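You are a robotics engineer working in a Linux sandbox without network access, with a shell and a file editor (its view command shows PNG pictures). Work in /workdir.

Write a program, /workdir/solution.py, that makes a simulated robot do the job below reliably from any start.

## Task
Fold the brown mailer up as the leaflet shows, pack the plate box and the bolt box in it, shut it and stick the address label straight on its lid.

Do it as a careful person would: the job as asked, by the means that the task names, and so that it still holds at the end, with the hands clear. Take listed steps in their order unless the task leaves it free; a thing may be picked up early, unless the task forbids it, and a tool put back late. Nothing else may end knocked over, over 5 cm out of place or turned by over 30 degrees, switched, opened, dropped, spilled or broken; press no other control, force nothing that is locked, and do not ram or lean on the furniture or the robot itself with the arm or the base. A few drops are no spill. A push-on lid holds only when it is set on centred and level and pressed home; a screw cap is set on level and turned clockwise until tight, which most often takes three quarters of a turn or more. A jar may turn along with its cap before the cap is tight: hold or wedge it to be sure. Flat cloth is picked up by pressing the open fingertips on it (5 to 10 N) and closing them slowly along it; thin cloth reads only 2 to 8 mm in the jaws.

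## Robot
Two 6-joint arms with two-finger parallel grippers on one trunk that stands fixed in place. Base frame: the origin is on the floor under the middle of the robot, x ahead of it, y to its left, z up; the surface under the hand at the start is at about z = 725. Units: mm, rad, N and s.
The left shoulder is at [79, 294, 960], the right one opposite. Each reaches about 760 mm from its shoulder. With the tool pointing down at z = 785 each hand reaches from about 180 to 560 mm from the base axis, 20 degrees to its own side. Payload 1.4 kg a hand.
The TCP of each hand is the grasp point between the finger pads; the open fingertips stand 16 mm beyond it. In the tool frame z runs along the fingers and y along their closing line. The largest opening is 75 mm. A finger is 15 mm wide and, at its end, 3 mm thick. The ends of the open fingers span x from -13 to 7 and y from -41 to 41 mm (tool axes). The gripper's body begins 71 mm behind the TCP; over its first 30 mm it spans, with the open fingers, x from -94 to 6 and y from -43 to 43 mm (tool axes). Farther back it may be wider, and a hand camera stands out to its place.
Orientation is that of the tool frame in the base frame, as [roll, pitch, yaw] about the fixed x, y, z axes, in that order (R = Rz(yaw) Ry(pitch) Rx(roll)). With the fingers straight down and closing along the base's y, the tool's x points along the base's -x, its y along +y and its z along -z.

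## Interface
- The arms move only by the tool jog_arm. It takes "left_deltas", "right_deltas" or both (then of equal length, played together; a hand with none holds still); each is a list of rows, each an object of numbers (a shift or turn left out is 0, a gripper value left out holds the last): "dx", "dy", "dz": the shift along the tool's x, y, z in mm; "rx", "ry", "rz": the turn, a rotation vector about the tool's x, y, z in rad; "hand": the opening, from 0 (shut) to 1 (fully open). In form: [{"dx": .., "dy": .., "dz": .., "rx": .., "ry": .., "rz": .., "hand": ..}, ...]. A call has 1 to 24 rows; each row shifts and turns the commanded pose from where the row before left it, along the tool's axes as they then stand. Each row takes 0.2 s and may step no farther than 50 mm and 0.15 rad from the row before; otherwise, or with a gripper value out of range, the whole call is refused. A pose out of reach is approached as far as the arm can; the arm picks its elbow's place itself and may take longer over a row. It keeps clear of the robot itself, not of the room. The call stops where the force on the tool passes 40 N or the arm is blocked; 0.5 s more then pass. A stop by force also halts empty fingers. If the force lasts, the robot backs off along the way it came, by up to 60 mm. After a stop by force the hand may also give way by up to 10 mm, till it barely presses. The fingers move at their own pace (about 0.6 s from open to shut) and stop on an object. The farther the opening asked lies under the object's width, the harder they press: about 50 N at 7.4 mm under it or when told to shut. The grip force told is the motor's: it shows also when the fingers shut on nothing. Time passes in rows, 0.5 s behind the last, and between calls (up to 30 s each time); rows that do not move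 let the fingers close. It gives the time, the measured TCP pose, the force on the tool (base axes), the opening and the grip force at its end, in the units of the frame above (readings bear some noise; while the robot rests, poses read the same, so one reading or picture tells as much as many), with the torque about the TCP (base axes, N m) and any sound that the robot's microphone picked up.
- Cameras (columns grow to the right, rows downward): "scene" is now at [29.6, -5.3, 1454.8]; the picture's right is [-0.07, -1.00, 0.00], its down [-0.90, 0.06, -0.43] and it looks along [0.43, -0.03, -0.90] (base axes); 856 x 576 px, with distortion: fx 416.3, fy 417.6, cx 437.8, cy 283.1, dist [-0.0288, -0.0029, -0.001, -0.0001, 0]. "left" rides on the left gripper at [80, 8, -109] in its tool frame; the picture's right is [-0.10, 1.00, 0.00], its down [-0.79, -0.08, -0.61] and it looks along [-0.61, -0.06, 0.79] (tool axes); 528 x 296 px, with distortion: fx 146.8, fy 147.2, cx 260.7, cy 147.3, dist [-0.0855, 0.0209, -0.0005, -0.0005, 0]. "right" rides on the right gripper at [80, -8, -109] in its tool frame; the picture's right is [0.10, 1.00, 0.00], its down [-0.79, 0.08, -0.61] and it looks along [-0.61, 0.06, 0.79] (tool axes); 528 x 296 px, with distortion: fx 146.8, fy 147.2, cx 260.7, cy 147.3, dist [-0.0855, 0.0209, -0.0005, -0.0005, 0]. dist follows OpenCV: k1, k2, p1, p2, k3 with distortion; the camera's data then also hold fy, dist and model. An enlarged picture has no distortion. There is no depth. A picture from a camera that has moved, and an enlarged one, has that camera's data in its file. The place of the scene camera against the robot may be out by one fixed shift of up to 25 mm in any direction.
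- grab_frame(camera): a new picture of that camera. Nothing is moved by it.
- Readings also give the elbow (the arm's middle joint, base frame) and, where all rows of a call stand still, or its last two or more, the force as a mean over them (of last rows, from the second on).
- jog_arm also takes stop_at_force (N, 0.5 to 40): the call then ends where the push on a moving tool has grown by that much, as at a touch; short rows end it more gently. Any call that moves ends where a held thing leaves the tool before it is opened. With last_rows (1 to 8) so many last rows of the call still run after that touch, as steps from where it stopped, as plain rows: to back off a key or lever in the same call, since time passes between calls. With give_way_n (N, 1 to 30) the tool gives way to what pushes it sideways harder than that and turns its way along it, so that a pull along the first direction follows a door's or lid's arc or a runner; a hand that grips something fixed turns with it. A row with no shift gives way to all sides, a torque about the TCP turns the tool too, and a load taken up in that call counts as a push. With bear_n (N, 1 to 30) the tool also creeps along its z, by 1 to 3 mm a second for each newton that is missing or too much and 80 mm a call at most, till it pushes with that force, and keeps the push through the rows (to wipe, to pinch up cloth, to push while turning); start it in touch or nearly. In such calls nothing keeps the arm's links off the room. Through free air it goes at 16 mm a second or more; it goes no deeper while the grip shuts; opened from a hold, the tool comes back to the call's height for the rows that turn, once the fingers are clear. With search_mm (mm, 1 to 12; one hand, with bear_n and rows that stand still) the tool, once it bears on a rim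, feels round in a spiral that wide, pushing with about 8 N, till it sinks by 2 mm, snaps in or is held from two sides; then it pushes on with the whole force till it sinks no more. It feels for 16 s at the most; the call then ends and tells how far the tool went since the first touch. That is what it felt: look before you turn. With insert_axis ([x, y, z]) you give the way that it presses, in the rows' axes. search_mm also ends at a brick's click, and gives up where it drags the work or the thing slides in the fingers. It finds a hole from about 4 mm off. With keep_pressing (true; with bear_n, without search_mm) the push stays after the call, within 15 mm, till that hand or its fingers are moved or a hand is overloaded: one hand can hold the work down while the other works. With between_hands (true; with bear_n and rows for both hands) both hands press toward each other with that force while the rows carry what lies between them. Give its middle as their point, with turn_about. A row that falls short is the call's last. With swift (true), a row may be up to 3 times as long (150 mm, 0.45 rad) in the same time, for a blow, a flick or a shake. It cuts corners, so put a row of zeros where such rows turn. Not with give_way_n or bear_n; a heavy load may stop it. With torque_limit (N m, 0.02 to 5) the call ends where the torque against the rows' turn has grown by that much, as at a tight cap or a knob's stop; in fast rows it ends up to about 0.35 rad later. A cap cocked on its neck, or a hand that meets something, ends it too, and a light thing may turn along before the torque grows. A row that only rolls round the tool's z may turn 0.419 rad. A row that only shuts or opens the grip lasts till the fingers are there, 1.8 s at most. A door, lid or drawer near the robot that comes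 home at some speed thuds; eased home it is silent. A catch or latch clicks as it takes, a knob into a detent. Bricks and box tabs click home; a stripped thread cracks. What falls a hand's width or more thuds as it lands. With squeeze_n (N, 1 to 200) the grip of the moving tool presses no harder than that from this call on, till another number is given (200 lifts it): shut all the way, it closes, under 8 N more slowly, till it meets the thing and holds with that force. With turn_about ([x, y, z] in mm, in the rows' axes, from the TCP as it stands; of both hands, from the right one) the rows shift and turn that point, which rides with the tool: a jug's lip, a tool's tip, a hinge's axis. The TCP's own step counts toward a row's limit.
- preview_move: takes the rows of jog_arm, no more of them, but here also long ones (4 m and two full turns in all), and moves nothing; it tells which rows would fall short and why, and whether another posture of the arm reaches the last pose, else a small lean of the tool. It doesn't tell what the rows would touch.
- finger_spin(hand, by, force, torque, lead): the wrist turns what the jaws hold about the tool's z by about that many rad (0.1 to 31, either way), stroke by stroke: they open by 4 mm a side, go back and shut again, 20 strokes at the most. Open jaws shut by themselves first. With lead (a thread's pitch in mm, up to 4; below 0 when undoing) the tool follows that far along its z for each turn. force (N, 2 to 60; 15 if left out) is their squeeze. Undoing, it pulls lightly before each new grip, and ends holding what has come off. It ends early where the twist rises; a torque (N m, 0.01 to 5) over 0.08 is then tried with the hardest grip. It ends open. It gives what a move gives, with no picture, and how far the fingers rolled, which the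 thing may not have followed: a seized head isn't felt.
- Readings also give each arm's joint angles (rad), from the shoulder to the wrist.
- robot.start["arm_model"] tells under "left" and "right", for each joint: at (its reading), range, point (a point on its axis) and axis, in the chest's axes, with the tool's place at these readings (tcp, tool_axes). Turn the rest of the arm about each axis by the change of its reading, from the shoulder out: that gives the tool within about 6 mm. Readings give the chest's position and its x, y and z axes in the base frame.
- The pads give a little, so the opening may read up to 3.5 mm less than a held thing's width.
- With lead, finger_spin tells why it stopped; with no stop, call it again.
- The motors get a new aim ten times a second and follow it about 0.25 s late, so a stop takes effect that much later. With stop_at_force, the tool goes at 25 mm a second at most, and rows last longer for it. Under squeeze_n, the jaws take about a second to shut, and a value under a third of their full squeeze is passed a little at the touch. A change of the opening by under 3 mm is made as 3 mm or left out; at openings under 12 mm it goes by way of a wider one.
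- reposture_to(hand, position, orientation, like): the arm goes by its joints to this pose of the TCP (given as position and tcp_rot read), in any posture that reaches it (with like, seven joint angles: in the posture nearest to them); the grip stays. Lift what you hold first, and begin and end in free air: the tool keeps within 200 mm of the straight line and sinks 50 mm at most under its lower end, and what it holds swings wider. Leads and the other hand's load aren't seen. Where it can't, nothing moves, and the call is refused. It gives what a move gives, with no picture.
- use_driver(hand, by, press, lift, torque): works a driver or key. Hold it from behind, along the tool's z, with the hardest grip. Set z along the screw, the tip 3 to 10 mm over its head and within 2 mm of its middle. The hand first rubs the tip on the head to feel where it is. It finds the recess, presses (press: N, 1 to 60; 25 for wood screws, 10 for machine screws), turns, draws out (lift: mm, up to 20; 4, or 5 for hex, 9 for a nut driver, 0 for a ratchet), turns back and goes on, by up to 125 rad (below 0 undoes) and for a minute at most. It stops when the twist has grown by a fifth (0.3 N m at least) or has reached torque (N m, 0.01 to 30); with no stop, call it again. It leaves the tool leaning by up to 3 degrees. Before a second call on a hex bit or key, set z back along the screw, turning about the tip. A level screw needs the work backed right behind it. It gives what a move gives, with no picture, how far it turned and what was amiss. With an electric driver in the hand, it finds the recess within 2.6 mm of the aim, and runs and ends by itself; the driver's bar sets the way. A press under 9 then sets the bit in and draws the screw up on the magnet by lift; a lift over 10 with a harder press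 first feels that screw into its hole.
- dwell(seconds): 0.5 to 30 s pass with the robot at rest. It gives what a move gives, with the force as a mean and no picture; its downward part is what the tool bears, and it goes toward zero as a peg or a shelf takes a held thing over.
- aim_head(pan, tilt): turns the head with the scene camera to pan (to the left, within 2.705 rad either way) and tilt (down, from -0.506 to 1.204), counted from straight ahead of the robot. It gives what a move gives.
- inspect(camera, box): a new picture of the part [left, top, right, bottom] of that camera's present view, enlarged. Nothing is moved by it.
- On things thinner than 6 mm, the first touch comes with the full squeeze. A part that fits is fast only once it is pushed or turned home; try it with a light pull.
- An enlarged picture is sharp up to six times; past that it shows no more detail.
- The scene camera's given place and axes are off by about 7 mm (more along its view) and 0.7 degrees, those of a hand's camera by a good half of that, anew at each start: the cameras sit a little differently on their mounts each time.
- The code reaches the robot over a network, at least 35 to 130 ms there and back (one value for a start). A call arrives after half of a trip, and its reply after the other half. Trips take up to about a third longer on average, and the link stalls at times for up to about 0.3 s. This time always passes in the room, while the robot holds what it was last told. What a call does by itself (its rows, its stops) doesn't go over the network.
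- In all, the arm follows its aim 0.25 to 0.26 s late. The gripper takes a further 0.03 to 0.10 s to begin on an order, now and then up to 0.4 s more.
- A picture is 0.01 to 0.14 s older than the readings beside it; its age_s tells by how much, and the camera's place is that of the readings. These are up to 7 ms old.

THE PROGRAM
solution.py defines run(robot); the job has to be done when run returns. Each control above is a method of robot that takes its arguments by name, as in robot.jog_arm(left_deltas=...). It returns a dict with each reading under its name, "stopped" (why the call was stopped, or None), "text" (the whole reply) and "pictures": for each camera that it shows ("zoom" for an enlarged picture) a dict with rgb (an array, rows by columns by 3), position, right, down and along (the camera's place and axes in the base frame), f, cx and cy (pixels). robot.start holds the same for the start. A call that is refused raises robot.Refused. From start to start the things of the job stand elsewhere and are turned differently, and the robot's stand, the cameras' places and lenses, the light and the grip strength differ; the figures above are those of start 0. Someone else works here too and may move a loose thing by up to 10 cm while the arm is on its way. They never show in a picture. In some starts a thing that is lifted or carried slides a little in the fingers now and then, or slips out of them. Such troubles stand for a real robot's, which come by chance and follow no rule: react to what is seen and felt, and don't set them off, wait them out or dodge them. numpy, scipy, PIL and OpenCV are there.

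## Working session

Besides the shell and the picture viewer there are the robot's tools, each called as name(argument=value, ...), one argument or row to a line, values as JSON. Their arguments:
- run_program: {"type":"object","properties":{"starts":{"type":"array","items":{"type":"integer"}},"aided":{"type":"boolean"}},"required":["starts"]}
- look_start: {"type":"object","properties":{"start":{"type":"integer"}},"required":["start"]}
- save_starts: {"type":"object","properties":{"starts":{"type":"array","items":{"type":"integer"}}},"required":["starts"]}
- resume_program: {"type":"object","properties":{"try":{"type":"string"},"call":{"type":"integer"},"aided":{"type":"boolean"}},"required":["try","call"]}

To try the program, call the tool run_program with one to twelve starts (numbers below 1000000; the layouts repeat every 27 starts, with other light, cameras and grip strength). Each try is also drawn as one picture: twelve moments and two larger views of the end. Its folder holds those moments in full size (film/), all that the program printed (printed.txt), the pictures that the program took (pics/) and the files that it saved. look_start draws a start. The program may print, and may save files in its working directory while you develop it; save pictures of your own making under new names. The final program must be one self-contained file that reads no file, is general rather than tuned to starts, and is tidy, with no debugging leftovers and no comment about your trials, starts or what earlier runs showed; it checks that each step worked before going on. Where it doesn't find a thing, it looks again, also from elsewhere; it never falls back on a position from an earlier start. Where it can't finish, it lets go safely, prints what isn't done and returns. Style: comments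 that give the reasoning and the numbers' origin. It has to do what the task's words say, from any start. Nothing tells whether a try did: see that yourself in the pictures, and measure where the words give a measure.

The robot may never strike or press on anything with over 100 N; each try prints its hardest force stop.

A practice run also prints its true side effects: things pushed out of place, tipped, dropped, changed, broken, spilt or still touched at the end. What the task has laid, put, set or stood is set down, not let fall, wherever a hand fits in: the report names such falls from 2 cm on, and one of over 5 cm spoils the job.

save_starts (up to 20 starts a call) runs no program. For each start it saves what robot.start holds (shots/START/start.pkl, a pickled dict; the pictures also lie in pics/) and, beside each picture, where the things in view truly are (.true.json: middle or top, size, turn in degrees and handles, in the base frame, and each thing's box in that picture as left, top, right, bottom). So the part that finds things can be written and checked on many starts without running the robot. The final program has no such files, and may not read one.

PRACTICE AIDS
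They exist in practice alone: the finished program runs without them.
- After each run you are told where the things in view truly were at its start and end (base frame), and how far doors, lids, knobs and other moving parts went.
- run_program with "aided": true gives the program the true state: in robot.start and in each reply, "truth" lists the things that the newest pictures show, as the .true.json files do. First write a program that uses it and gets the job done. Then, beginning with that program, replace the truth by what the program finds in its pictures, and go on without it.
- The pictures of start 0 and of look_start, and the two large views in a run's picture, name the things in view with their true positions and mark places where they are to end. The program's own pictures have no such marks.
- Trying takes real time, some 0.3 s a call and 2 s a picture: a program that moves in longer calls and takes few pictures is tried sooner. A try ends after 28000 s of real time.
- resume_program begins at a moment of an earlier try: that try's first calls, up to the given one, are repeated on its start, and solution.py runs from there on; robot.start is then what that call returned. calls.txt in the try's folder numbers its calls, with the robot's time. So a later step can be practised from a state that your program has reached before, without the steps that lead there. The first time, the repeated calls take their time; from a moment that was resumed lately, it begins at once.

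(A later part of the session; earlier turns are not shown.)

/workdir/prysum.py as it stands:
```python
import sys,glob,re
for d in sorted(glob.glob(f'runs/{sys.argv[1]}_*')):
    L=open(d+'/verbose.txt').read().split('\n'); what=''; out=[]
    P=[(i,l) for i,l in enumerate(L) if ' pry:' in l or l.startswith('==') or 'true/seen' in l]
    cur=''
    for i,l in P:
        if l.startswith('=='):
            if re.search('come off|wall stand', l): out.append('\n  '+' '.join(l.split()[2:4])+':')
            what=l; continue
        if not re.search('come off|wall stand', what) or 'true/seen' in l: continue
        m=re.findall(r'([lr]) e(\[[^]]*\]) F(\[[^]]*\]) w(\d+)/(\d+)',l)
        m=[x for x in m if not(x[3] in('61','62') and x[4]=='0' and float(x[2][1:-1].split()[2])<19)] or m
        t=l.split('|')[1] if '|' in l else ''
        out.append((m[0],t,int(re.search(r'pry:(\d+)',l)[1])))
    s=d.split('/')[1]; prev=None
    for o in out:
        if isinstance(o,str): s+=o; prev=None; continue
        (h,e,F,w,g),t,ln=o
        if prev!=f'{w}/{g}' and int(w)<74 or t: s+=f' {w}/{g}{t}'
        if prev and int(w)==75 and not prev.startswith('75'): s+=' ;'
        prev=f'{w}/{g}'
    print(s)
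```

```bash
cd /workdir && cat src/o_fold.py
```

```text
    def track(self, hand, aims, stride=2, **options):
        """Plays pushes a few at a time, each time making up for how far the soft arm has fallen short.
        That is done along the push only: friction ties the finger to the card in the other ways."""
        bias = 0.0
        for k in range(0, len(aims), stride):
            part = aims[k:k + stride]
            self.play(hand, [a.moved(bias * unit(a.force), force=a.force) for a in part], **options)
            miss = part[-1].point - self.mailer.local(self.rig.tip(hand, part[-1].at))
            bias = np.clip(bias + 0.7 * miss @ unit(part[-1].force) * (not self.dry), -20, 20)
            self.trace(f"miss {miss} bias {bias:.0f}", hand)

    def pry(self, move, rolls):
        """Rolls the hand by each of `rolls` (degrees). The first hold on the edge is only as deep as the card
        is thick; once the flap stays up a little, the finger can take it again from lower down."""
        rig, hand, hinge, stand, inner, wide = self.rig, move.hand, move.hinge, move.stand, move.inner, move.wide
        axis, push = self.mailer.R @ np.cross(hinge.flat, hinge.raised), -20 * UP
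        # The squeeze draws the inner fingertip towards the crease, so the arm pulls against that.
        pull, rolls, shifts = push - 5 * self.mailer.R @ hinge.flat, list(rolls), [-1, -4, 2, -2, 0]
        rolled = lambda angle, opening, force: Aim(pivot.point, turn(axis * np.radians(angle)) @ pivot.R, opening, force, inner(max(opening, move.length + 2)))
        self.travel(hand, stand.moved(25 * UP).placed(self.mailer))
        while rolls and shifts:
            shift = shifts[0] * hinge.flat
            self.play(hand, [stand.moved(shift + 8 * UP)], step=8)
            miss = (stand.point + shift - self.mailer.local(rig.tip(hand, stand.at))) * (1 - UP)
            both = Aim(stand.tcp + move.R @ inner(0) + shift + miss, move.R, wide, at=inner(0))
            self.play(hand, [both.moved(3 * UP), both, both.moved(0, force=-10 * UP)], step=8)
            for _ in range(2):
                rig.go({hand: rig.here(hand, inner(0.8 * wide)).moved(0, force=push)}, step=8)
            # The inner fingertip slides at about 14 N. The jaws are told an opening at which they press so
            # hard with that tip still inside the crease; left to shut, they would draw it onto the flap.
            rig.go({hand: [rig.aims[hand].moved(0, move.length + spare, pull) for spare in (4, 4, 0.5, 0.5)]}, squeeze_n=200)
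            seated, pivot = rig.squeeze(hand) > 6, rig.here(hand, inner(move.length + 2))
            self.trace("seated", hand)
            rig.go({hand: [rolled(a, move.length + (0.5 if a < 20 else -2.6), pull) for a in np.linspace(0, rolls[0], 8)]}, swing=0.05)
            # A flap that has come up presses on the finger; only a wing is too soft for that to show.
            risen = rig.squeeze(hand) > 1.5 or seated and move.soft or self.dry
            self.trace("rolled", hand)
            rig.go({hand: [rolled(rolls[0], wide, push)] * 2 + [rolled(a, wide, push / 2) for a in np.linspace(rolls[0], 1, 4)]}, swing=0.1)
            (rolls if risen else shifts).pop(0)
            self.let_go(hand, 14 if rolls else 45)
        if rolls:
            raise Blocked("the flap does not come up")

    def start_flap(self, name, moves, rolls=(26, 44)):
        """Pries the named flap in one of the given ways, while the other hand holds the base."""
        move = moves[self.arrange(*[move.work for move in moves])]
        self.hold(OTHER[move.hand], BASE, lambda x, y: abs(x + 40 * SIDE[move.hand]) + abs(y), move.work[move.hand], force=15)
        self.pry(move, rolls)
        self.let_go(OTHER[move.hand])
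        self.angles[name] = 18
        self.pried.add(name)
        self.park()
        self.review(sweep(name, 0, 40))

    def fold_front(self):
        if self.bent("front") < 30:
            self.start_flap("front", [Pry(hand, crease("front", {}, x=SIDE[hand] * 45), 62, vec(-SIDE[hand], 0, 0), 35) for hand in HANDS])
        moves = [FrontFold(hand, self.bent("front")) for hand in HANDS]
        move = moves[self.arrange(*[move.work for move in moves])]
        hand = move.hand
        self.travel(hand, move.entry[0].placed(self.mailer))
        self.hold(OTHER[hand], BASE, lambda x, y: abs(x + SIDE[hand] * 30) + 2 * y, move.work[hand], move.shapes, force=22)
        self.play(hand, move.entry, step=10)
        self.track(hand, move.arc, step=10)
        self.rig.wait(8)
        self.trace("over", hand)
        self.play(hand, move.out, step=15)
        self.angles["front"] = 81
        self.let_go(OTHER[hand])

    def fold_back(self):
        ready = lambda move: not move.flat or f"{move.hand} wing" in self.pried

        def score(move):
            pry = np.inf if ready(move) else max(self.best_place(pry.work)[0] for pry in move.pries)
            return min(pry, self.best_place(move.work)[0]) - 6 * self.tried.count(move.hand)
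        move = max((BackFold(hand, self.angles) for hand in HANDS), key=score)
        hand, grip = move.hand, move.grip
        self.tried.append(hand)
        if not ready(move):
            self.start_flap(f"{hand} wing", move.pries)
        self.arrange(move.work)
        self.travel(hand, move.entry[0].placed(self.mailer))
        self.hold(OTHER[hand], BASE, lambda x, y: abs(x) - 2 * y, move.first[::2], [{"back": a} for a in (70, 86)])
        self.pried.discard(f"{hand} wing")
        self.play(hand, move.entry, step=10)
        self.play(hand, move.pinch[:-1], step=10)
        self.play(hand, move.pinch[-1:] * 3, squeeze_n=12)
        self.trace("pinched", hand)
        self.track(hand, move.first, step=12)
        self.trace("up", hand)
        # The lid would come down on a hand that stands on the base, so that hand moves to the side flap.
        self.play(hand, [grip(a) for a in (74, 64, 54, 44)], step=20)
        self.let_go(OTHER[hand], 70)
        self.angles["back"] = 44
        self.hold(OTHER[hand], FLAPS[OTHER[hand]], lambda x, y: abs(x), move.second[::2], [{"back": a} for a in (90, 110, 125, move.over)])
        self.track(hand, move.second, step=12)
        self.rig.wait(8)
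        self.trace("over", hand)
        self.play(hand, [grip(a) for a in np.linspace(move.over, 82, 7)], step=20)
        self.play(hand, [grip(82).moved(0, 30)] * 2, squeeze_n=200)
        self.play(hand, [grip(82).moved(-60 * grip(82).R[:, 2], 30)], step=15)
        self.angles.update({"back": 81, f"{hand} wing": 5})
        self.let_go(OTHER[hand])

    def pusher(self, hand, stations):
        """Aims for a shut fingertip at each station (point, push, the card's shape there; mailer frame).
        Of all chains of attitudes, it takes the one that keeps best clear of card, things and joint limits."""
        rig, R = self.rig, self.mailer.R @ ATTITUDES
        other, costs = rig.balls(OTHER[hand]), []
        for k, (point, push, shape) in enumerate(stations):
            tree = cKDTree(np.vstack([self.mailer(card_points(shape)), *self.things.values()]))
            # Neither edge of the triangular finger may pass through the card.
            edges = np.vstack([R @ edge for edge in (vec(0, 0, -1), unit(vec(-1, 0, -1)))])
            crossed = Card(self.mailer, shape).cast(self.mailer(point), edges).min(1).reshape(2, -1).min(0) < 100
            cost = np.where(crossed, np.inf, 0.0)
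            # The first station must also be open to a hand that comes in along its fingers.
            for back in (0,) if k else (0, 25, 55):
                tcp = self.mailer(point) - np.einsum("nij,nj->ni", R, leading(ATTITUDES, push)) - back * R[..., 2]
                margin = rig.margin(hand, tcp, R)
                cost += np.where(margin > 0.08, (40 * np.maximum(0.35 - margin, 0)) ** 2, np.inf)
                good = np.isfinite(cost)
                centres, radii = balls = arm_balls(rig.arms[hand], tcp[good], R[good], 0)
                free = np.minimum(tree.query(centres, distance_upper_bound=70)[0], centres[..., 2] - self.table) - radii
                # The farther a part is from the fingertip, the less sure its place.
                need = np.minimum(0.35 * (np.linalg.norm(centres - self.mailer(point), axis=-1) - 10), 25)
                cost[good] += (np.maximum(need - free, 0) ** 2 * 8 / (np.maximum(need, 0) + 3)).max(1) + np.maximum(45 - gap(balls, other), 0) ** 2
            costs.append(cost)
        chain, total = cheapest_chain(costs, SWING_COST)
        self.note(f"pusher cost {total:.0f}", *[f"{np.degrees(np.arctan2(*R[1::-1, 2])):.0f}/{np.degrees(np.arccos(-R[2, 2])):.0f}/{np.degrees(np.arctan2(*R[1::-1, 0])):.0f}" for R in ATTITUDES[chain]])
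        return [Aim(point, R, 0, push, leading(R, push)) for (point, push, _), R in zip(stations, ATTITUDES[chain])]

    def push_flap(self, hand, name, over, rest, spot, force, seconds=5):
        """Pushes the standing flap `name` to the angle `over` by a finger on `spot` (panel, x, y), keeps it
        there till the crease has set, and backs out. It should spring back to `rest`."""
        start = self.angles.get(name, 0)
        way = np.sign(over - start)

        def station(angle, behind, force):
            shape = {**self.angles, name: angle}
            point, normal = outside(shape, *spot, behind if way > 0 else -behind - CARD)
            return point, way * force * normal, shape
        angles = np.linspace(start + 5 * way, over, int(abs(over - start) / 14) + 2)
        first, *arc = self.pusher(hand, [station(start, 18, 1e-3)] + [station(a, 0, force) for a in angles])
        clear = first.moved(-55 * first.R[:, 2])
        self.approach(hand, clear)
        self.play(hand, [first], step=15)
        self.track(hand, arc, 3, step=12)
        self.rig.wait(seconds)
        self.play(hand, [a.moved(0) for a in arc[::-1]] + [first, clear], step=25)
        self.angles[name] = rest
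        self.trace("done", hand)

    def fold_ear(self, hand, wall):
        name, holds = f"{hand} {wall} ear", self.holding
        if not holds:
            self.hold(OTHER[hand], FLAPS[OTHER[hand]], lambda x, y: abs(x), force=20)
        self.push_flap(hand, name, 158, 90, (name, SIDE[hand] * 149, 86 if wall == "back" else -86), 1.0)

    def right_wall(self, hand, wall):
        spot = (f"{hand} wing", SIDE[hand] * 128, 195) if wall == "back" else ("front", SIDE[hand] * 70, -108)
        self.push_flap(hand, wall, 96, 79, spot, 1.0 if wall == "back" else 3.0, 1)

    def flatten_wing(self, hand):
        name = f"{hand} wing"
        self.push_flap(hand, name, -15, 0, (name, SIDE[hand] * 135, 195), 1.2, 4)

    def roll_side(self, hand):
        move = SideRoll(hand, self.bent(f"{hand} outer"), self.bent(f"{hand} top", f"{hand} inner"))
        rig, root = self.rig, move.root
        self.arrange(together(move.work, self.handle() or move.stand))
        self.travel(hand, move.entry[0].placed(self.mailer))
        if not self.holding:
            self.hold(OTHER[hand], BASE, lambda x, y: abs(x + 50 * SIDE[hand]) + abs(y), move.work[hand], [move.shape(90, 90)], force=20)
        self.look()
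        self.play(hand, move.entry, step=10)
        self.track(hand, move.lift, 4, step=12)
        self.trace("lifted", hand)
        self.track(hand, move.bend, step=10)
        # The inner wall passes the ears only while the outer one stands within 84 to 91 degrees.
        for shift in np.outer((0, 3, -3, 6, -6), root.flat):
            bias = np.zeros(3)
            for aim in move.close[:-3]:
                for _ in range(3):
                    self.play(hand, [aim.moved(bias + shift, force=aim.force)], step=6)
                    miss = aim.point + shift - self.mailer.local(rig.tip(hand, fingertip(aim.R, root.flat, rig.opening(hand))))
                    bias = np.clip(bias + 0.8 * miss * (1, 0, 0.6) * (not self.dry), (-15, 0, -5), (15, 0, 8))
                    if abs(miss[0]) < 1.6 and miss[2] > -4:
                        break
                if miss[2] < -8:
                    self.trace(f"jam {miss}", hand)
                    break
            else:
                break
        self.play(hand, [a.moved(bias * (1, 0, 0) + shift, force=a.force) for a in move.close[-3:]], step=6)
        return move

    def latch_side(self, move, latched):
        """Rolling the hand about its palm works as a cam, and brings the tabs over their slots."""
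        rig, hand = self.rig, move.hand
        x, y = self.mailer.local(rig.tip(hand, PALM))[0], move.palm[1]

        def press(roll, force, squeeze, opening=0):
            """The hand sinks as the wall gives, so the force is fed forward from where it has got to."""
            palm = np.clip(self.mailer.local(rig.tip(hand, PALM)), (x, y - 9, 0), (x, y + 5, np.inf))
            aim = Aim(palm, move.attitude(roll), opening, -force * UP, PALM).placed(self.mailer)
            if rig.margin(hand, *rig.arms[hand].command(aim)) > 0.02 or roll < 10:
                try:
                    rig.go({hand: [aim] * 3}, step=8, swing=0.04, squeeze_n=squeeze)
                except Blocked as reason:
                    # From about 28 N on the robot takes a press on the wall for a blocked arm.
                    if "blocked" not in str(reason):
                        raise
            return palm[2] - self.mailer.local(rig.tip(hand, PALM))[2]
        press(0, 8, 35, 13)
        for force, squeeze in ((22, 24), (22, 32), (25, 24), (25, 32)):
            for part in (0.5, 0.8, 1, 1, 1, 1):
                if latched() or press(7, part * force, 9) < 2.5 and part == 1:
                    break
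            # Outer wall, ears and inner wall read 9 mm or more.
            if rig.opening(hand) < 7.5 and not latched() and not self.dry:
                raise Blocked("the side wall is not between the fingers")
            for roll in (3, 9, 14, 19, 23, 27):
                if not latched():
                    press(roll, force, squeeze)
        self.trace(f"latch {roll} {force} clicks {rig.clicks}", hand)
        rig.clicks += self.dry
        if not latched():
            raise Blocked("the tabs do not click")
        press(3, 20, 200, 22)
        # The hand stays on the finished wall, to hold the box and to move it.
        self.release()
        press(3, 14, 200, 4)
        press(8, 14, 200, 4)
        self.holding = hand

    def close_side(self, hand):
        """The tabs' click is the proof of a locked wall; its folds hide each other from the camera."""
        clicks = self.rig.clicks

        def latched():
            if self.rig.clicks > clicks:
                self.locked.add(hand)
                self.angles.update(locked_shape([hand]))
            return hand in self.locked
        try:
            self.latch_side(self.roll_side(hand), latched)
        finally:
            latched()

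    def release(self):
        """Takes the hand that holds the mailer off it."""
        rig, hand = self.rig, self.holding
        if not hand:
            return
        aim = rig.aims[hand]
        if np.array_equal(aim.at, PALM):
            # The fingers reach deep down both faces of the wall, so they leave it in their own plane.
            here = rig.here(hand, PALM)
            up = unit(UP - here.R[:, 1] * here.R[2, 1])
            rig.go({hand: [here.moved(0, 32, aim.force)] * 3 + [here.moved(0, 32), here.moved(25 * up, 32)]}, step=8)
        elif aim.opening == 0:
            rig.go({hand: [aim.moved(0)] + [aim.moved(0, 24)] * 2}, step=8)
        self.let_go(hand, 70)
        self.travel(hand, self.home(hand))
```

```bash
cd /workdir && cat src/s_steps.py src/z_run.py; wc -l src/*.py
```

```text
    # ------------------------------------------------------------ the steps and their checks

    def recover(self):
        """Opens the hands a little, backs them out along their fingers and upwards, and parks them."""
        for tries_left in (2, 1, 0):
            try:
                for hand in sorted(HANDS, key=lambda h: h == self.holding):
                    here = self.rig.here(hand).moved(0, min(self.rig.opening(hand) + 14, OPEN))
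                    ways = [[here.moved(-back * here.R[:, 2]), here.moved(up * UP - back * here.R[:, 2])]
                            for back, up in ((35, 45), (35, 15), (10, 45), (0, 30))]
                    if here.point[2] < self.table + 260 and np.linalg.norm(here.point - self.home(hand).point) > 40:
                        way = max(ways, key=lambda way: min(self.reach(hand, way), 0.03))
                        self.rig.go({hand: [here] * 3 + way}, step=12, squeeze_n=200)
                self.holding = None
                self.park()
                return
            except Blocked as reason:
                self.note(f"BLOCKED recover: {reason}")
                if not tries_left:
                    raise GiveUp("an arm is stuck") from None

    def review(self, *doubts, place=(6, 2)):
        """Measures the mailer anew, and searches for it if it is not where it was."""
        before = self.mailer, self.angles
        options = [(self.look(*doubts, place=place), self.mailer, self.angles)]
        # Some 60 % or more of the outline are found where the mailer is, and 10 % by chance.
        for aside, enough in ((400, 0.6), (560, 0.35)):
            if max(option[0] for option in options) > enough:
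                break
            self.release()
            self.park(aside)
            for shapes in itertools.product(*[(shapes[0], shapes[len(shapes) // 2], shapes[-1]) for shapes in doubts[:1]]):
                self.mailer, self.angles = before[0], {**before[1], **dict(*shapes)}
                self.mailer = self.search(self.view("scene"))[0]
                options.append((self.look(*doubts, place=(15, 4)), self.mailer, self.angles))
                if options[-1][0] > 0.7:
                    break
        matched, self.mailer, self.angles = max(options, key=lambda option: option[0])
        if matched < 0.35:
            raise GiveUp("the mailer is not to be seen")

    def ensure(self, what, done, step, *doubts, tries=4):
        """Takes `step` till a look at the mailer shows that it is `done`."""
        for count in range(tries + 1):
            if done():
                return
            if count == tries:
                raise GiveUp(what)
            self.begun(what, count)
            try:
                step()
                self.park()
            except Blocked as reason:
                self.note(f"BLOCKED {what}: {reason}")
                self.trace("blocked", "left")
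                self.recover()
            self.review(*doubts)

    def persist(self, step):
        """Takes up a step again if a move between its checked parts was stopped. What is done is not redone."""
        for _ in range(3):
            try:
                return step()
            except Blocked as reason:
                self.note(f"BLOCKED step: {reason}")
                trouble = str(reason)
                self.recover()
        raise GiveUp(trouble)

    def finish(self):
        """Leaves the hands clear."""
        try:
            self.release()
            self.park()
        except Blocked:
            with contextlib.suppress(GiveUp):
                self.recover()

    def begun(self, what, count):
        pass

    def get_ready(self):
        for seed in (1, 2, 3):
            self.park()
            self.find_mailer()
            self.note_room()
            if self.calibrate(seed):
                self.look()
                self.note_room()
                return
        raise GiveUp("the hands' cameras do not show the mailer")

    def note_room(self):
        view = self.view("scene")
        self.edge, self.things["leaflet"] = locate_edge(view, self.table), locate_leaflet(view, self.table)
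        self.survey(list(SIZES))
        self.park()

    def within(self, low, high, crease):
        return lambda: low <= self.bent(crease) <= high

    def fold_walls(self):
        # The inner side walls can be pried only while nothing else stands in the hand's way.
        # A slight rise would spring back, and the look cannot tell it from none; so it goes by feel.
        for hand in HANDS:
            inner = f"{hand} inner"
            pries = [Pry(hand, crease(inner, {}), 61, way * AWAY, lean) for lean in (22, 40) for way in (1, -1)]
            self.ensure(f"the {hand} side does not come off the table", lambda: inner in self.pried, lambda: self.start_flap(inner, pries, [44]))
        self.ensure("the front wall does not stand", self.within(66, 110, "front"), self.fold_front, sweep("front", 0, 100, 10), tries=5)
        self.ensure("the back wall does not stand", self.within(66, 110, "back"), self.fold_back, sweep("back", 0, 100, 10),
                    *[sweep(f"{hand} wing", -20, 40) for hand in HANDS], *[sweep(f"{hand} back ear", -40, 20) for hand in HANDS], tries=5)

    def fold_side(self, hand):
        if hand in self.locked:
            return
        move, wing = SideRoll(hand), f"{hand} wing"
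        ears = together(move.ear, self.handle() or move.stand)
        self.arrange(together(ears, move.work) if self.best_place(together(ears, move.work))[1] > 5 else ears)
        for wall in ("back", "front"):
            ear = f"{hand} {wall} ear"
            self.ensure(f"the {ear} is not folded in", self.within(72, 115, ear), lambda: self.fold_ear(hand, wall),
                        sweep(ear, -40, 120), sweep(wall, 60, 100, 10), sweep(wing, -20, 60))
        for wall in ("back", "front"):
            self.ensure(f"the {wall} wall has sunk", self.within(73, 115, wall), lambda: self.right_wall(hand, wall), sweep(wall, 60, 100, 10), sweep(wing, -20, 60))
        self.ensure(f"the {wing} is in the way", self.within(-40, 14, wing), lambda: self.flatten_wing(hand), sweep(wing, -20, 60))
        if not self.handle():
            self.release()
        self.ensure(f"the {hand} side wall is not locked", lambda: hand in self.locked, lambda: self.close_side(hand),
                    [move.shape(up, over) for up, over in ((0, 20), (25, 40), (50, 40), (50, 70), (50, 100), (70, 140))],
                    *[sweep(wall, 70, 100, 10) for wall in ("back", "front")])

    def pack_boxes(self):
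        for name in ("plate box", "bolt box"):
            self.ensure(f"the {name} is not packed", lambda: self.stowed(name), lambda: self.pack(name), tries=5)

    def shut(self):
        """Shuts the box at a place where the label can be laid on it too."""
        for hand in HANDS:
            wing = f"{hand} wing"
            self.ensure(f"the {wing} is not folded in", self.within(78, 110, wing), lambda: self.fold_wing(hand), sweep(wing, -20, 120))
        shutting = together(TuckFold(self.angles).work, LidFold({**self.angles, "tuck": 68}).work, {"right": [front_grip()]})
        self.arrange(*[together(shutting, grip.work) for grip in self.label_grips()])
        self.ensure("the tuck is not folded", lambda: self.bent("tuck") > 50, self.fold_tuck, sweep("lid", -30, 30, 10), sweep("tuck", 0, 100))
        self.ensure("the lid is not shut", lambda: self.bent("lid") > 70, self.fold_lid, sweep("lid", 0, 90, 10))
        self.press_lid()

    def press_lid(self):
        self.ensure("the lid does not stay shut", lambda: self.bent("lid") > 86, lambda: self.dab([vec(0, -35, 64)], 11), sweep("lid", 60, 90, 10))

    def label(self):
        self.ensure("the label is not on the lid", self.labelled, self.stick_label, tries=5)
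        label, pressed = self.blocks["label"], []
        spots = [self.mailer.local(label(x, y, 0)) for y in (25, 0, -25) for x in (-30, 0, 30)]
        self.ensure("the label is not pressed on", lambda: pressed, lambda: pressed.append(self.dab(spots, 11)), sweep("lid", 70, 90, 10))
        self.press_lid()
        self.survey(["label"])
        # Straight, to a careful eye, is within 5 degrees.
        if abs(wrap(self.blocks["label"].yaw - self.mailer.yaw)) > 5:
            raise GiveUp("the label does not lie straight")


def run(robot):
    job = Job(robot)
    steps = {"find the mailer": job.get_ready, "raise front and back wall": job.fold_walls,
             "fold the left side": lambda: job.fold_side("left"), "fold the right side": lambda: job.fold_side("right"),
             "pack the boxes": job.pack_boxes, "shut the box": job.shut, "stick the label on": job.label}
    for count, step in enumerate(steps.values()):
        try:
            job.persist(step)
        except GiveUp as reason:
            print(f"Stopped because {reason}. Not done: {', '.join(list(steps)[count:])}.")
            break
    job.finish()
   280 src/a_base.py
   106 src/b_mailer.py
   167 src/c_rig.py
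   319 src/d_see.py
   136 src/e_things.py
    52 src/f_label.py
   227 src/g_moves.py
   230 src/m_job.py
   264 src/n_place.py
   266 src/o_fold.py
   212 src/p_pack.py
    66 src/q_shut.py
   129 src/r_label.py
   160 src/s_steps.py
    14 src/z_run.py
  2628 total
```

```bash
cd /workdir && cat src/c_rig.py; sed -n '/def pry/,/def fold_front/p' tmp/src_117/o_fold.py; sed -n '/^class Pry/,/^class BackFold/p' src/g_moves.py
```

```text
# ---------------------------------------------------------------- moving the hands

class Rig:
    """Both arms. The robot takes relative rows only, so the commanded poses are kept here."""

    def __init__(self, robot):
        self.robot, self.reading = robot, robot.start
        chest = np.array(robot.start["chest position"], float)
        self.arms = {h: Arm(robot.start["arm_model"][h], chest) for h in HANDS}
        self.commanded = {h: self.read(h) for h in HANDS}
        self.mounts = {h: (robot.start["pictures"][h]["position"] - self.read(h)[0]) @ self.read(h)[1] for h in HANDS}
        self.aims = {h: self.here(h) for h in HANDS}
        self.clicks, self.adrift = 0, set()

    def read(self, hand):
        return (np.array(self.reading[hand + "_position"], float),
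                Rotation.from_euler("xyz", self.reading[hand + "_tcp_rot"]).as_matrix())

    def pose(self, hand):
        return self.arms[hand].true(*self.read(hand))

    def camera_error(self, hand, read, errors=None):
        """The rigid motion (R, t) from where the hand's camera is said to be to where it is."""
        arm = self.arms[hand]
        errors = arm.errors if errors is None else errors
        p, R = arm.true(*read, errors)
        Q = R @ turn(np.radians(errors[12:])) @ read[1].T
        return Q, p + R @ (self.mounts[hand] + errors[9:12]) - Q @ (read[0] + read[1] @ self.mounts[hand])

    def tip(self, hand, at=TIP):
        p, R = self.pose(hand)
        return p + R @ at

    def here(self, hand, at=TIP):
        return Aim(self.tip(hand, at), self.pose(hand)[1], at=at)

    def force(self, hand):
        """The force on the tool."""
        return np.array(self.reading[hand + "_ft_force"], float)

    def opening(self, hand):
        return self.reading[hand + "_gripper_width"]

    def squeeze(self, hand):
        return self.reading[hand + "_gripper_force"]

    def call(self, control, **arguments):
        try:
            self.reading = getattr(self.robot, control)(**arguments)
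        except self.robot.Refused as reason:
            self.aims = {h: self.here(h) for h in HANDS}
            raise Blocked(reason) from None
        self.clicks += self.reading["text"].count("click")

    def rows(self, goals, step, swing):
        """Cuts the way through `goals` ({hand: (position, attitude, opening)}) into rows.
        Each comes with the commanded poses that it leads to."""
        now, rows = dict(self.commanded), []
        for goal in goals:
            start = dict(now)
            turns = {h: rotvec(start[h][1].T @ goal[h][1]) for h in goal}
            count = int(np.ceil(max(1, *(max(np.linalg.norm(goal[h][0] - start[h][0]) / step,
                                             np.linalg.norm(turns[h]) / swing) - 1e-6 for h in goal))))
            for share in np.arange(1, count + 1) / count:
                row = {}
                for h, (end, _, opening) in goal.items():
                    p, R = start[h][0] + (end - start[h][0]) * share, start[h][1] @ turn(turns[h] * share)
                    delta = np.r_[now[h][1].T @ (p - now[h][0]), rotvec(now[h][1].T @ R)]
                    row[h] = dict(zip(("dx", "dy", "dz", "rx", "ry", "rz"), map(float, delta)))
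                    if opening is not None:
                        row[h]["hand"] = float(np.clip(opening / OPEN, 0, 1))
                    now[h] = p, R
                rows.append((row, dict(now)))
        return rows

    def go(self, paths, step=30.0, swing=0.13, **options):
        """Plays {hand: aim or list of aims} together, `step` mm and `swing` rad a row at the most."""
        paths = {h: path if isinstance(path, list) else [path] for h, path in paths.items()}
        aims = [{h: path[min(i, len(path) - 1)] for h, path in paths.items()} for i in range(max(map(len, paths.values())))]
        rows = self.rows([{h: (*self.arms[h].command(a), a.opening) for h, a in both.items()} for both in aims], step, swing)
        while rows:
            self.call("jog_arm", **{h + "_deltas": [row[h] for row, _ in rows[:24]] for h in rows[0][0]}, **options)
            stopped, short = self.reading["stopped"], re.search(r"out of reach.*?row (\d+)", self.reading["text"])
            if not stopped and not short:
                self.commanded, rows = rows[:24][-1][1], rows[24:]
                continue
            # A stop changes the commands of both hands, and so does a row that falls short.
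            self.reckon()
            if not stopped or "held thing left" not in stopped:
                self.aims = {h: self.here(h) for h in HANDS}
                raise Blocked(stopped or "a pose is out of reach")
            # Card that springs out from between the fingers is no reason to stop.
            rest = rows[int(re.search(r"row (\d+)", stopped)[1]) - 1:]
            rows = self.rows([{h: (*poses[h], OPEN * row[h]["hand"] if "hand" in row.get(h, ()) else None) for h in HANDS}
                              for row, poses in rest], step, swing)
        self.aims.update(aims[-1])

    def reckon(self):
        """Works out the hands' commands, roughly: the load that is read stems from how far each joint trails
        them. A newton of noise makes 6 mm, so several readings are taken."""
        loads = []
        for seconds in [1.5] + [0.5] * 9:
            self.wait(seconds)
            loads.append([(self.force(hand), self.reading[hand + "_wrist_torque"]) for hand in HANDS])
        for hand, (force, torque) in zip(HANDS, np.mean(loads, 0)):
            arm, (p, R) = self.arms[hand], self.read(hand)
            q = arm.solve(p, R, False)[0]
            p0, R0, pts, axs = arm.chain(q)
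            torques = np.cross(axs, p0 - pts) @ force / 1000 + axs @ torque
            p1, R1 = arm.chain(q - torques / arm.STIFFNESS / 1.06)[:2]
            self.commanded[hand] = p + p1 - p0, R1 @ R0.T @ R
        self.adrift = set(HANDS)

    def reset(self, hand):
        """Gives a hand in free air its present pose as its command, which is then known exactly again."""
        pose = self.read(hand)
        self.call("reposture_to", hand=hand, position=self.reading[hand + "_position"],
                  orientation=self.reading[hand + "_tcp_rot"], like=self.reading[hand + "_joint angles"])
        self.commanded[hand] = pose
        self.adrift.discard(hand)

    def settle(self, hand, aim):
        """Goes to an aim in free air and makes up for sag and friction. Gives a function that does so for
        other aims nearby."""
        shift, spin = np.zeros(3), np.zeros(3)
        mend = lambda a: Aim(a.point + shift, turn(spin) @ a.R, a.opening, a.force, a.at)
        for _ in range(4):
            self.go({hand: mend(aim)}, step=15)
            miss, twist = aim.point - self.tip(hand, aim.at), rotvec(aim.R @ self.pose(hand)[1].T)
            if np.linalg.norm(miss) < 1.2 and np.linalg.norm(twist) < 0.012:
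                break
            shift, spin = np.clip(shift + 0.8 * miss, -15, 15), np.clip(spin + 0.8 * twist, -0.08, 0.08)
        return mend

    def wait(self, seconds):
        self.call("dwell", seconds=seconds)

    def touch(self, hand, aim):
        """Lowers the tool point from where it is onto the surface at `aim`; gives the height read there."""
        self.go({hand: [aim.moved(12 * UP), aim.moved(-2 * UP), aim.moved(-4 * UP, force=-3 * UP)]}, step=7)
        return self.tip(hand, aim.at)[2]

    def press(self, hand, aim, force):
        """Stands the hand on `aim` with a downward force. The arm is stiff that way, so the full force is
        fed forward from the pose read in a light touch, not from the pose aimed at."""
        self.go({hand: [aim.moved(6 * UP), aim, aim.moved(0, force=-9 * UP)]}, step=8)
        self.go({hand: self.here(hand, aim.at).moved(0, aim.opening, -force * UP)}, step=6)

    def balls(self, hand, aim=None, opening=None):
        aim = aim or self.aims[hand]
        return arm_balls(self.arms[hand], aim.tcp, aim.R, self.opening(hand) if opening is None else opening)

    def margin(self, hand, p, R):
        """How far poses are from the arm's limits (rad). The robot refuses poses with any part of the
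        hand within 170 mm of the trunk's middle plane; 100 mm from there count as one radian."""
        balls = hand_balls(OPEN)
        ahead = (p[..., None, 0] + R[..., 0, :] @ balls[:, :3].T - balls[:, 3]).min(-1)
        return np.minimum(self.arms[hand].solve(p, R)[1], (ahead - 160) / 100)

    def glide(self, hand, start, end):
        """Waypoints from one aim to another with all joints turning evenly, which keeps off their limits."""
        arm = self.arms[hand]
        a, b = arm.solve(start.tcp, start.R)[0], arm.solve(end.tcp, end.R)[0]
        poses = [arm.place(q) for q in np.linspace(a, b, int(max(np.abs(b - a).max() / 0.1, np.linalg.norm(end.tcp - start.tcp) / 25)) + 2)[1:-1]]
        return [Aim(p + R @ TIP, R, end.opening) for p, R in poses] + [end]
    def pry(self, move, rolls):
        """Rolls the hand by each of `rolls` (degrees). The first hold on the edge is only as deep as the card
        is thick; once the flap stays up a little, the finger can take it again from lower down."""
        rig, hand, hinge, stand, inner, wide = self.rig, move.hand, move.hinge, move.stand, move.inner, move.wide
        push, axis, outwards = -21 * UP, self.mailer.R @ np.cross(hinge.flat, hinge.raised), self.mailer.R @ hinge.flat
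        done, shift = 0, 0.0

        def rolled(angle, opening, width, part=1.0):
            # The squeeze draws the inner fingertip towards the crease: pull against that.
            force = part * push - 4 * min(angle / 20, 1) * (opening < wide) * outwards
            return Aim(pivot.point, turn(axis * np.radians(angle)) @ pivot.R, opening, force, inner(width))
        self.travel(hand, stand.moved(25 * UP).placed(self.mailer))
        for _ in range(5):
            self.play(hand, [stand.moved(shift * hinge.flat + 8 * UP)], step=8)
            miss = (stand.point + shift * hinge.flat - self.mailer.local(rig.tip(hand, stand.at))) * (1 - UP)
            both = Aim(stand.tcp + move.R @ inner(0) + shift * hinge.flat + miss, move.R, wide, at=inner(0))
            self.play(hand, [both.moved(3 * UP), both, both.moved(0, force=-10 * UP)], step=8)
            for _ in range(2):
                rig.go({hand: rig.here(hand, inner(0.6 * wide)).moved(0, force=push)}, step=8)
            # A light squeeze alone would take the friction on the table for the edge.
            rig.go({hand: [rig.aims[hand].moved(0, move.length + 4, push - 4 * outwards)] * 2}, squeeze_n=200)
            rig.go({hand: [rig.aims[hand].moved(0, move.length - 12, push)] * 2}, squeeze_n=12)
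            # The opening tells how far inside the crease the inner fingertip stands, unless the outer one
            # has stood on the flap and slid along it.
            width = rig.opening(hand) if not self.dry else move.length + 7
            pivot, inside = rig.here(hand, inner(width)), width - move.length + 1
            shift += 3.5 if inside < -8 else np.clip(inside - move.inside + 2, -5, 2)
            roll = rolls[done] if inside > 3 else 1
            # The jaws may follow only as far as the rising edge comes nearer. Left to shut, they would
            # draw the inner fingertip onto the flap, which would lay it flat again.
            rig.go({hand: [rolled(a, width - (4 if a < 28 else 7.5), width) for a in np.linspace(0, roll, 8)]}, swing=0.06)
            # A flap that has come up presses on the finger.
            done += roll > 1 and (done > 0 or rig.squeeze(hand) > 1.5 or self.dry)
            self.trace(f"rolled from {width:.0f}", hand)
            rig.go({hand: [rolled(roll, wide, wide)] * 2}, squeeze_n=200)
            rig.go({hand: [rolled(a, wide, wide, 0.5) for a in np.linspace(roll, 1, 4)]}, swing=0.1)
            self.let_go(hand, 14 if done < len(rolls) else 45)
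            if done == len(rolls):
                return
        raise Blocked("the flap does not come up")

    def start_flap(self, name, moves, rolls=(26, 44)):
        """Pries the named flap in one of the given ways, while the other hand holds the base."""
        move = moves[self.arrange(*[move.work for move in moves])]
        self.hold(OTHER[move.hand], BASE, lambda x, y: abs(x + 40 * SIDE[move.hand]) + abs(y), move.work[move.hand], force=15)
        self.pry(move, rolls)
        self.let_go(OTHER[move.hand])
        self.angles[name] = 18
        self.pried.add(name)
        self.park()
        self.review(sweep(name, 0, 40))

    def fold_front(self):
class Pry:
    """Raises a flat flap: one fingertip stands just inside its crease, the other squeezes its cut edge, and
    the hand rolls about the first. The slight roll at the start sets the outer fingertip on the table."""

    def __init__(self, hand, hinge, length, side, lean, soft=False):
        self.hand, self.hinge, self.length, self.wide, self.soft = hand, hinge, length, min(length + 18, OPEN), soft
        self.R = hinge.astride(90 - 2.3, side, lean)
        self.stand = Aim(hinge.at(0, -max(9, 66 - length), -CARD / 2), self.R, self.wide, at=self.inner(self.wide))
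        self.work = {hand: [Aim(self.stand.point, hinge.astride(88 + roll, side, lean), self.wide, -20 * UP, self.stand.at)
                            for roll in (0, 15, 30, 44, 50)]}

    def inner(self, opening):
        return fingertip(self.R, -self.hinge.flat, opening)


class FrontFold:
    """One finger goes under the pried front wall and pushes it over; the other stays ahead of the wall."""

    def __init__(self, hand, first=0, over=142):
        self.hand, side, hinge = hand, vec(-SIDE[hand], 0, 0), crease("front", {}, x=SIDE[hand] * 70)

        def finger(point, attack, force=None):
            R = hinge.astride(attack, side, 38)
            return Aim(point, R, 40, force, fingertip(R, hinge.flat, 40))
        # At about 140 degrees the ears meet the side flaps.
        self.arc = [finger(hinge.at(a, np.interp(a, (20, 60), (52, 45)), np.interp(a, (20, 60), (12, 2.5))), np.interp(a, (50, 130), (60, 90)),
                           np.interp(a, (25, 50), (2, 6)) * hinge.normal(a)) for a in np.linspace(max(first, 32), over, 16)]
        self.entry = [finger(hinge.at(0, r, -z), 60) for r, z in ((76, 50), (76, 36), (72, 8), (52, 8))]
        if first > 32:
            self.entry = [self.arc[0].moved(out * hinge.along(first) - 10 * hinge.normal(first)) for out in (55, 0)]
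        self.out = [finger(hinge.at(a, r, 6), 75) for a, r in ((120, 45), (100, 45), (78, 45), (80, 100))]
        self.work = {hand: self.entry + self.arc[1::2], OTHER[hand]: [mirrored(OTHER[hand], -35, 25, CARD, 120, 12, -90, 62, 22)]}
        self.shapes = [{"front": a} for a in (90, 120, over)]


class BackFold:
```

```bash
cd /workdir && python3 prysum.py 117 | grep -E "^117|front wall" | cut -c1-260; python3 prysum.py 120 | grep -E "^120|front wall" | cut -c1-260
```

```text
117_start0
  front wall: 69/12 67/11 front=28 74/0 front=8 ; 67/7 66/10 59/4 front=52 73/0 front=22 ;
117_start1
  front wall: 66/2 60/8 58/11 67/3 55/6 52/1 ; 66/3 52/5 48/2 ; 66/3 55/5 52/1 ; 66/4 52/5 50/3
  front wall: 66/2 61/12 58/14 ; 68/10 65/0 ; 68/9 68/8 65/9 front=27 74/0 front=8 ; 67/9 67/8 59/6 front=51 73/0 front=21
  front wall:
117_start14
  front wall: 66/3 64/8 64/9 ; 67/4 57/13 52/0 ; 66/5 52/5 48/0 ; 66/4 52/4 49/1 67/10 63/0
  front wall: 67/2 63/8 62/8 67/4 56/10 50/0 67/3 52/4 48/1 ; 66/3 55/4 52/0 67/3 51/4 48/2 ;
  front wall: 66/1 62/9 ; 67/4 55/5 53/3 ; ; 67/4 55/4 50/1 ; 67/4 55/4 52/2 ; 66/4 51/5 47/1 ;
  front wall: 66/1 60/9 57/11 ; 66/4 54/2 51/1 ; 66/4 50/3 48/3 ; 67/4 58/5 55/1 ; 66/3 54/6 49/1 ;
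  front wall: 66/1 58/11 57/8 ; 66/3 54/4 52/2 ; 66/2 52/5 49/1 ; 66/3 54/4 50/3 ; 66/1 51/3 49/3 ;
117_start15
  front wall: 67/5 66/9 64/12 front=26 74/0 front=7 ; 68/8 68/9 60/1 front=53 74/0 front=22 ;
117_start17
  front wall: 67/5 62/14 62/13 ; 68/14 66/11 front=28 74/0 front=8 ; 68/13 68/12 60/4 front=54 74/0 front=23 ;
117_start19
  front wall: 68/8 66/10 front=26 74/0 front=6 ; 68/8 67/10 59/3 front=50 73/0 front=22 ;
117_start22
  front wall: 62/1 68/6 66/10 62/0 ;
  front wall: 67/5 65/10 62/0 ; 68/10 65/0 ; 68/9 64/0 ; 68/8 65/9 front=26 74/0 front=7 ; 68/10 60/2 front=52 74/0 front=22 ;
117_start25
117_start26
117_start3
117_start4
  front wall: 66/4 64/10 ; 66/4 52/4 49/1 ; 67/6 64/8 62/12 front=26 74/0 front=6 ; 67/10 67/11 59/0 front=21
117_start9
  front wall: 69/15 67/10 front=27 74/0 front=8 ; 68/9 68/8 60/4 front=51 74/0 front=21 ;
120_start14
  front wall: ; 66/14
  front wall: 73/0 64/10 60/4 front=27 75/0 front=5 ; 64/8 60/2 front=50 75/0 front=21 ;
```

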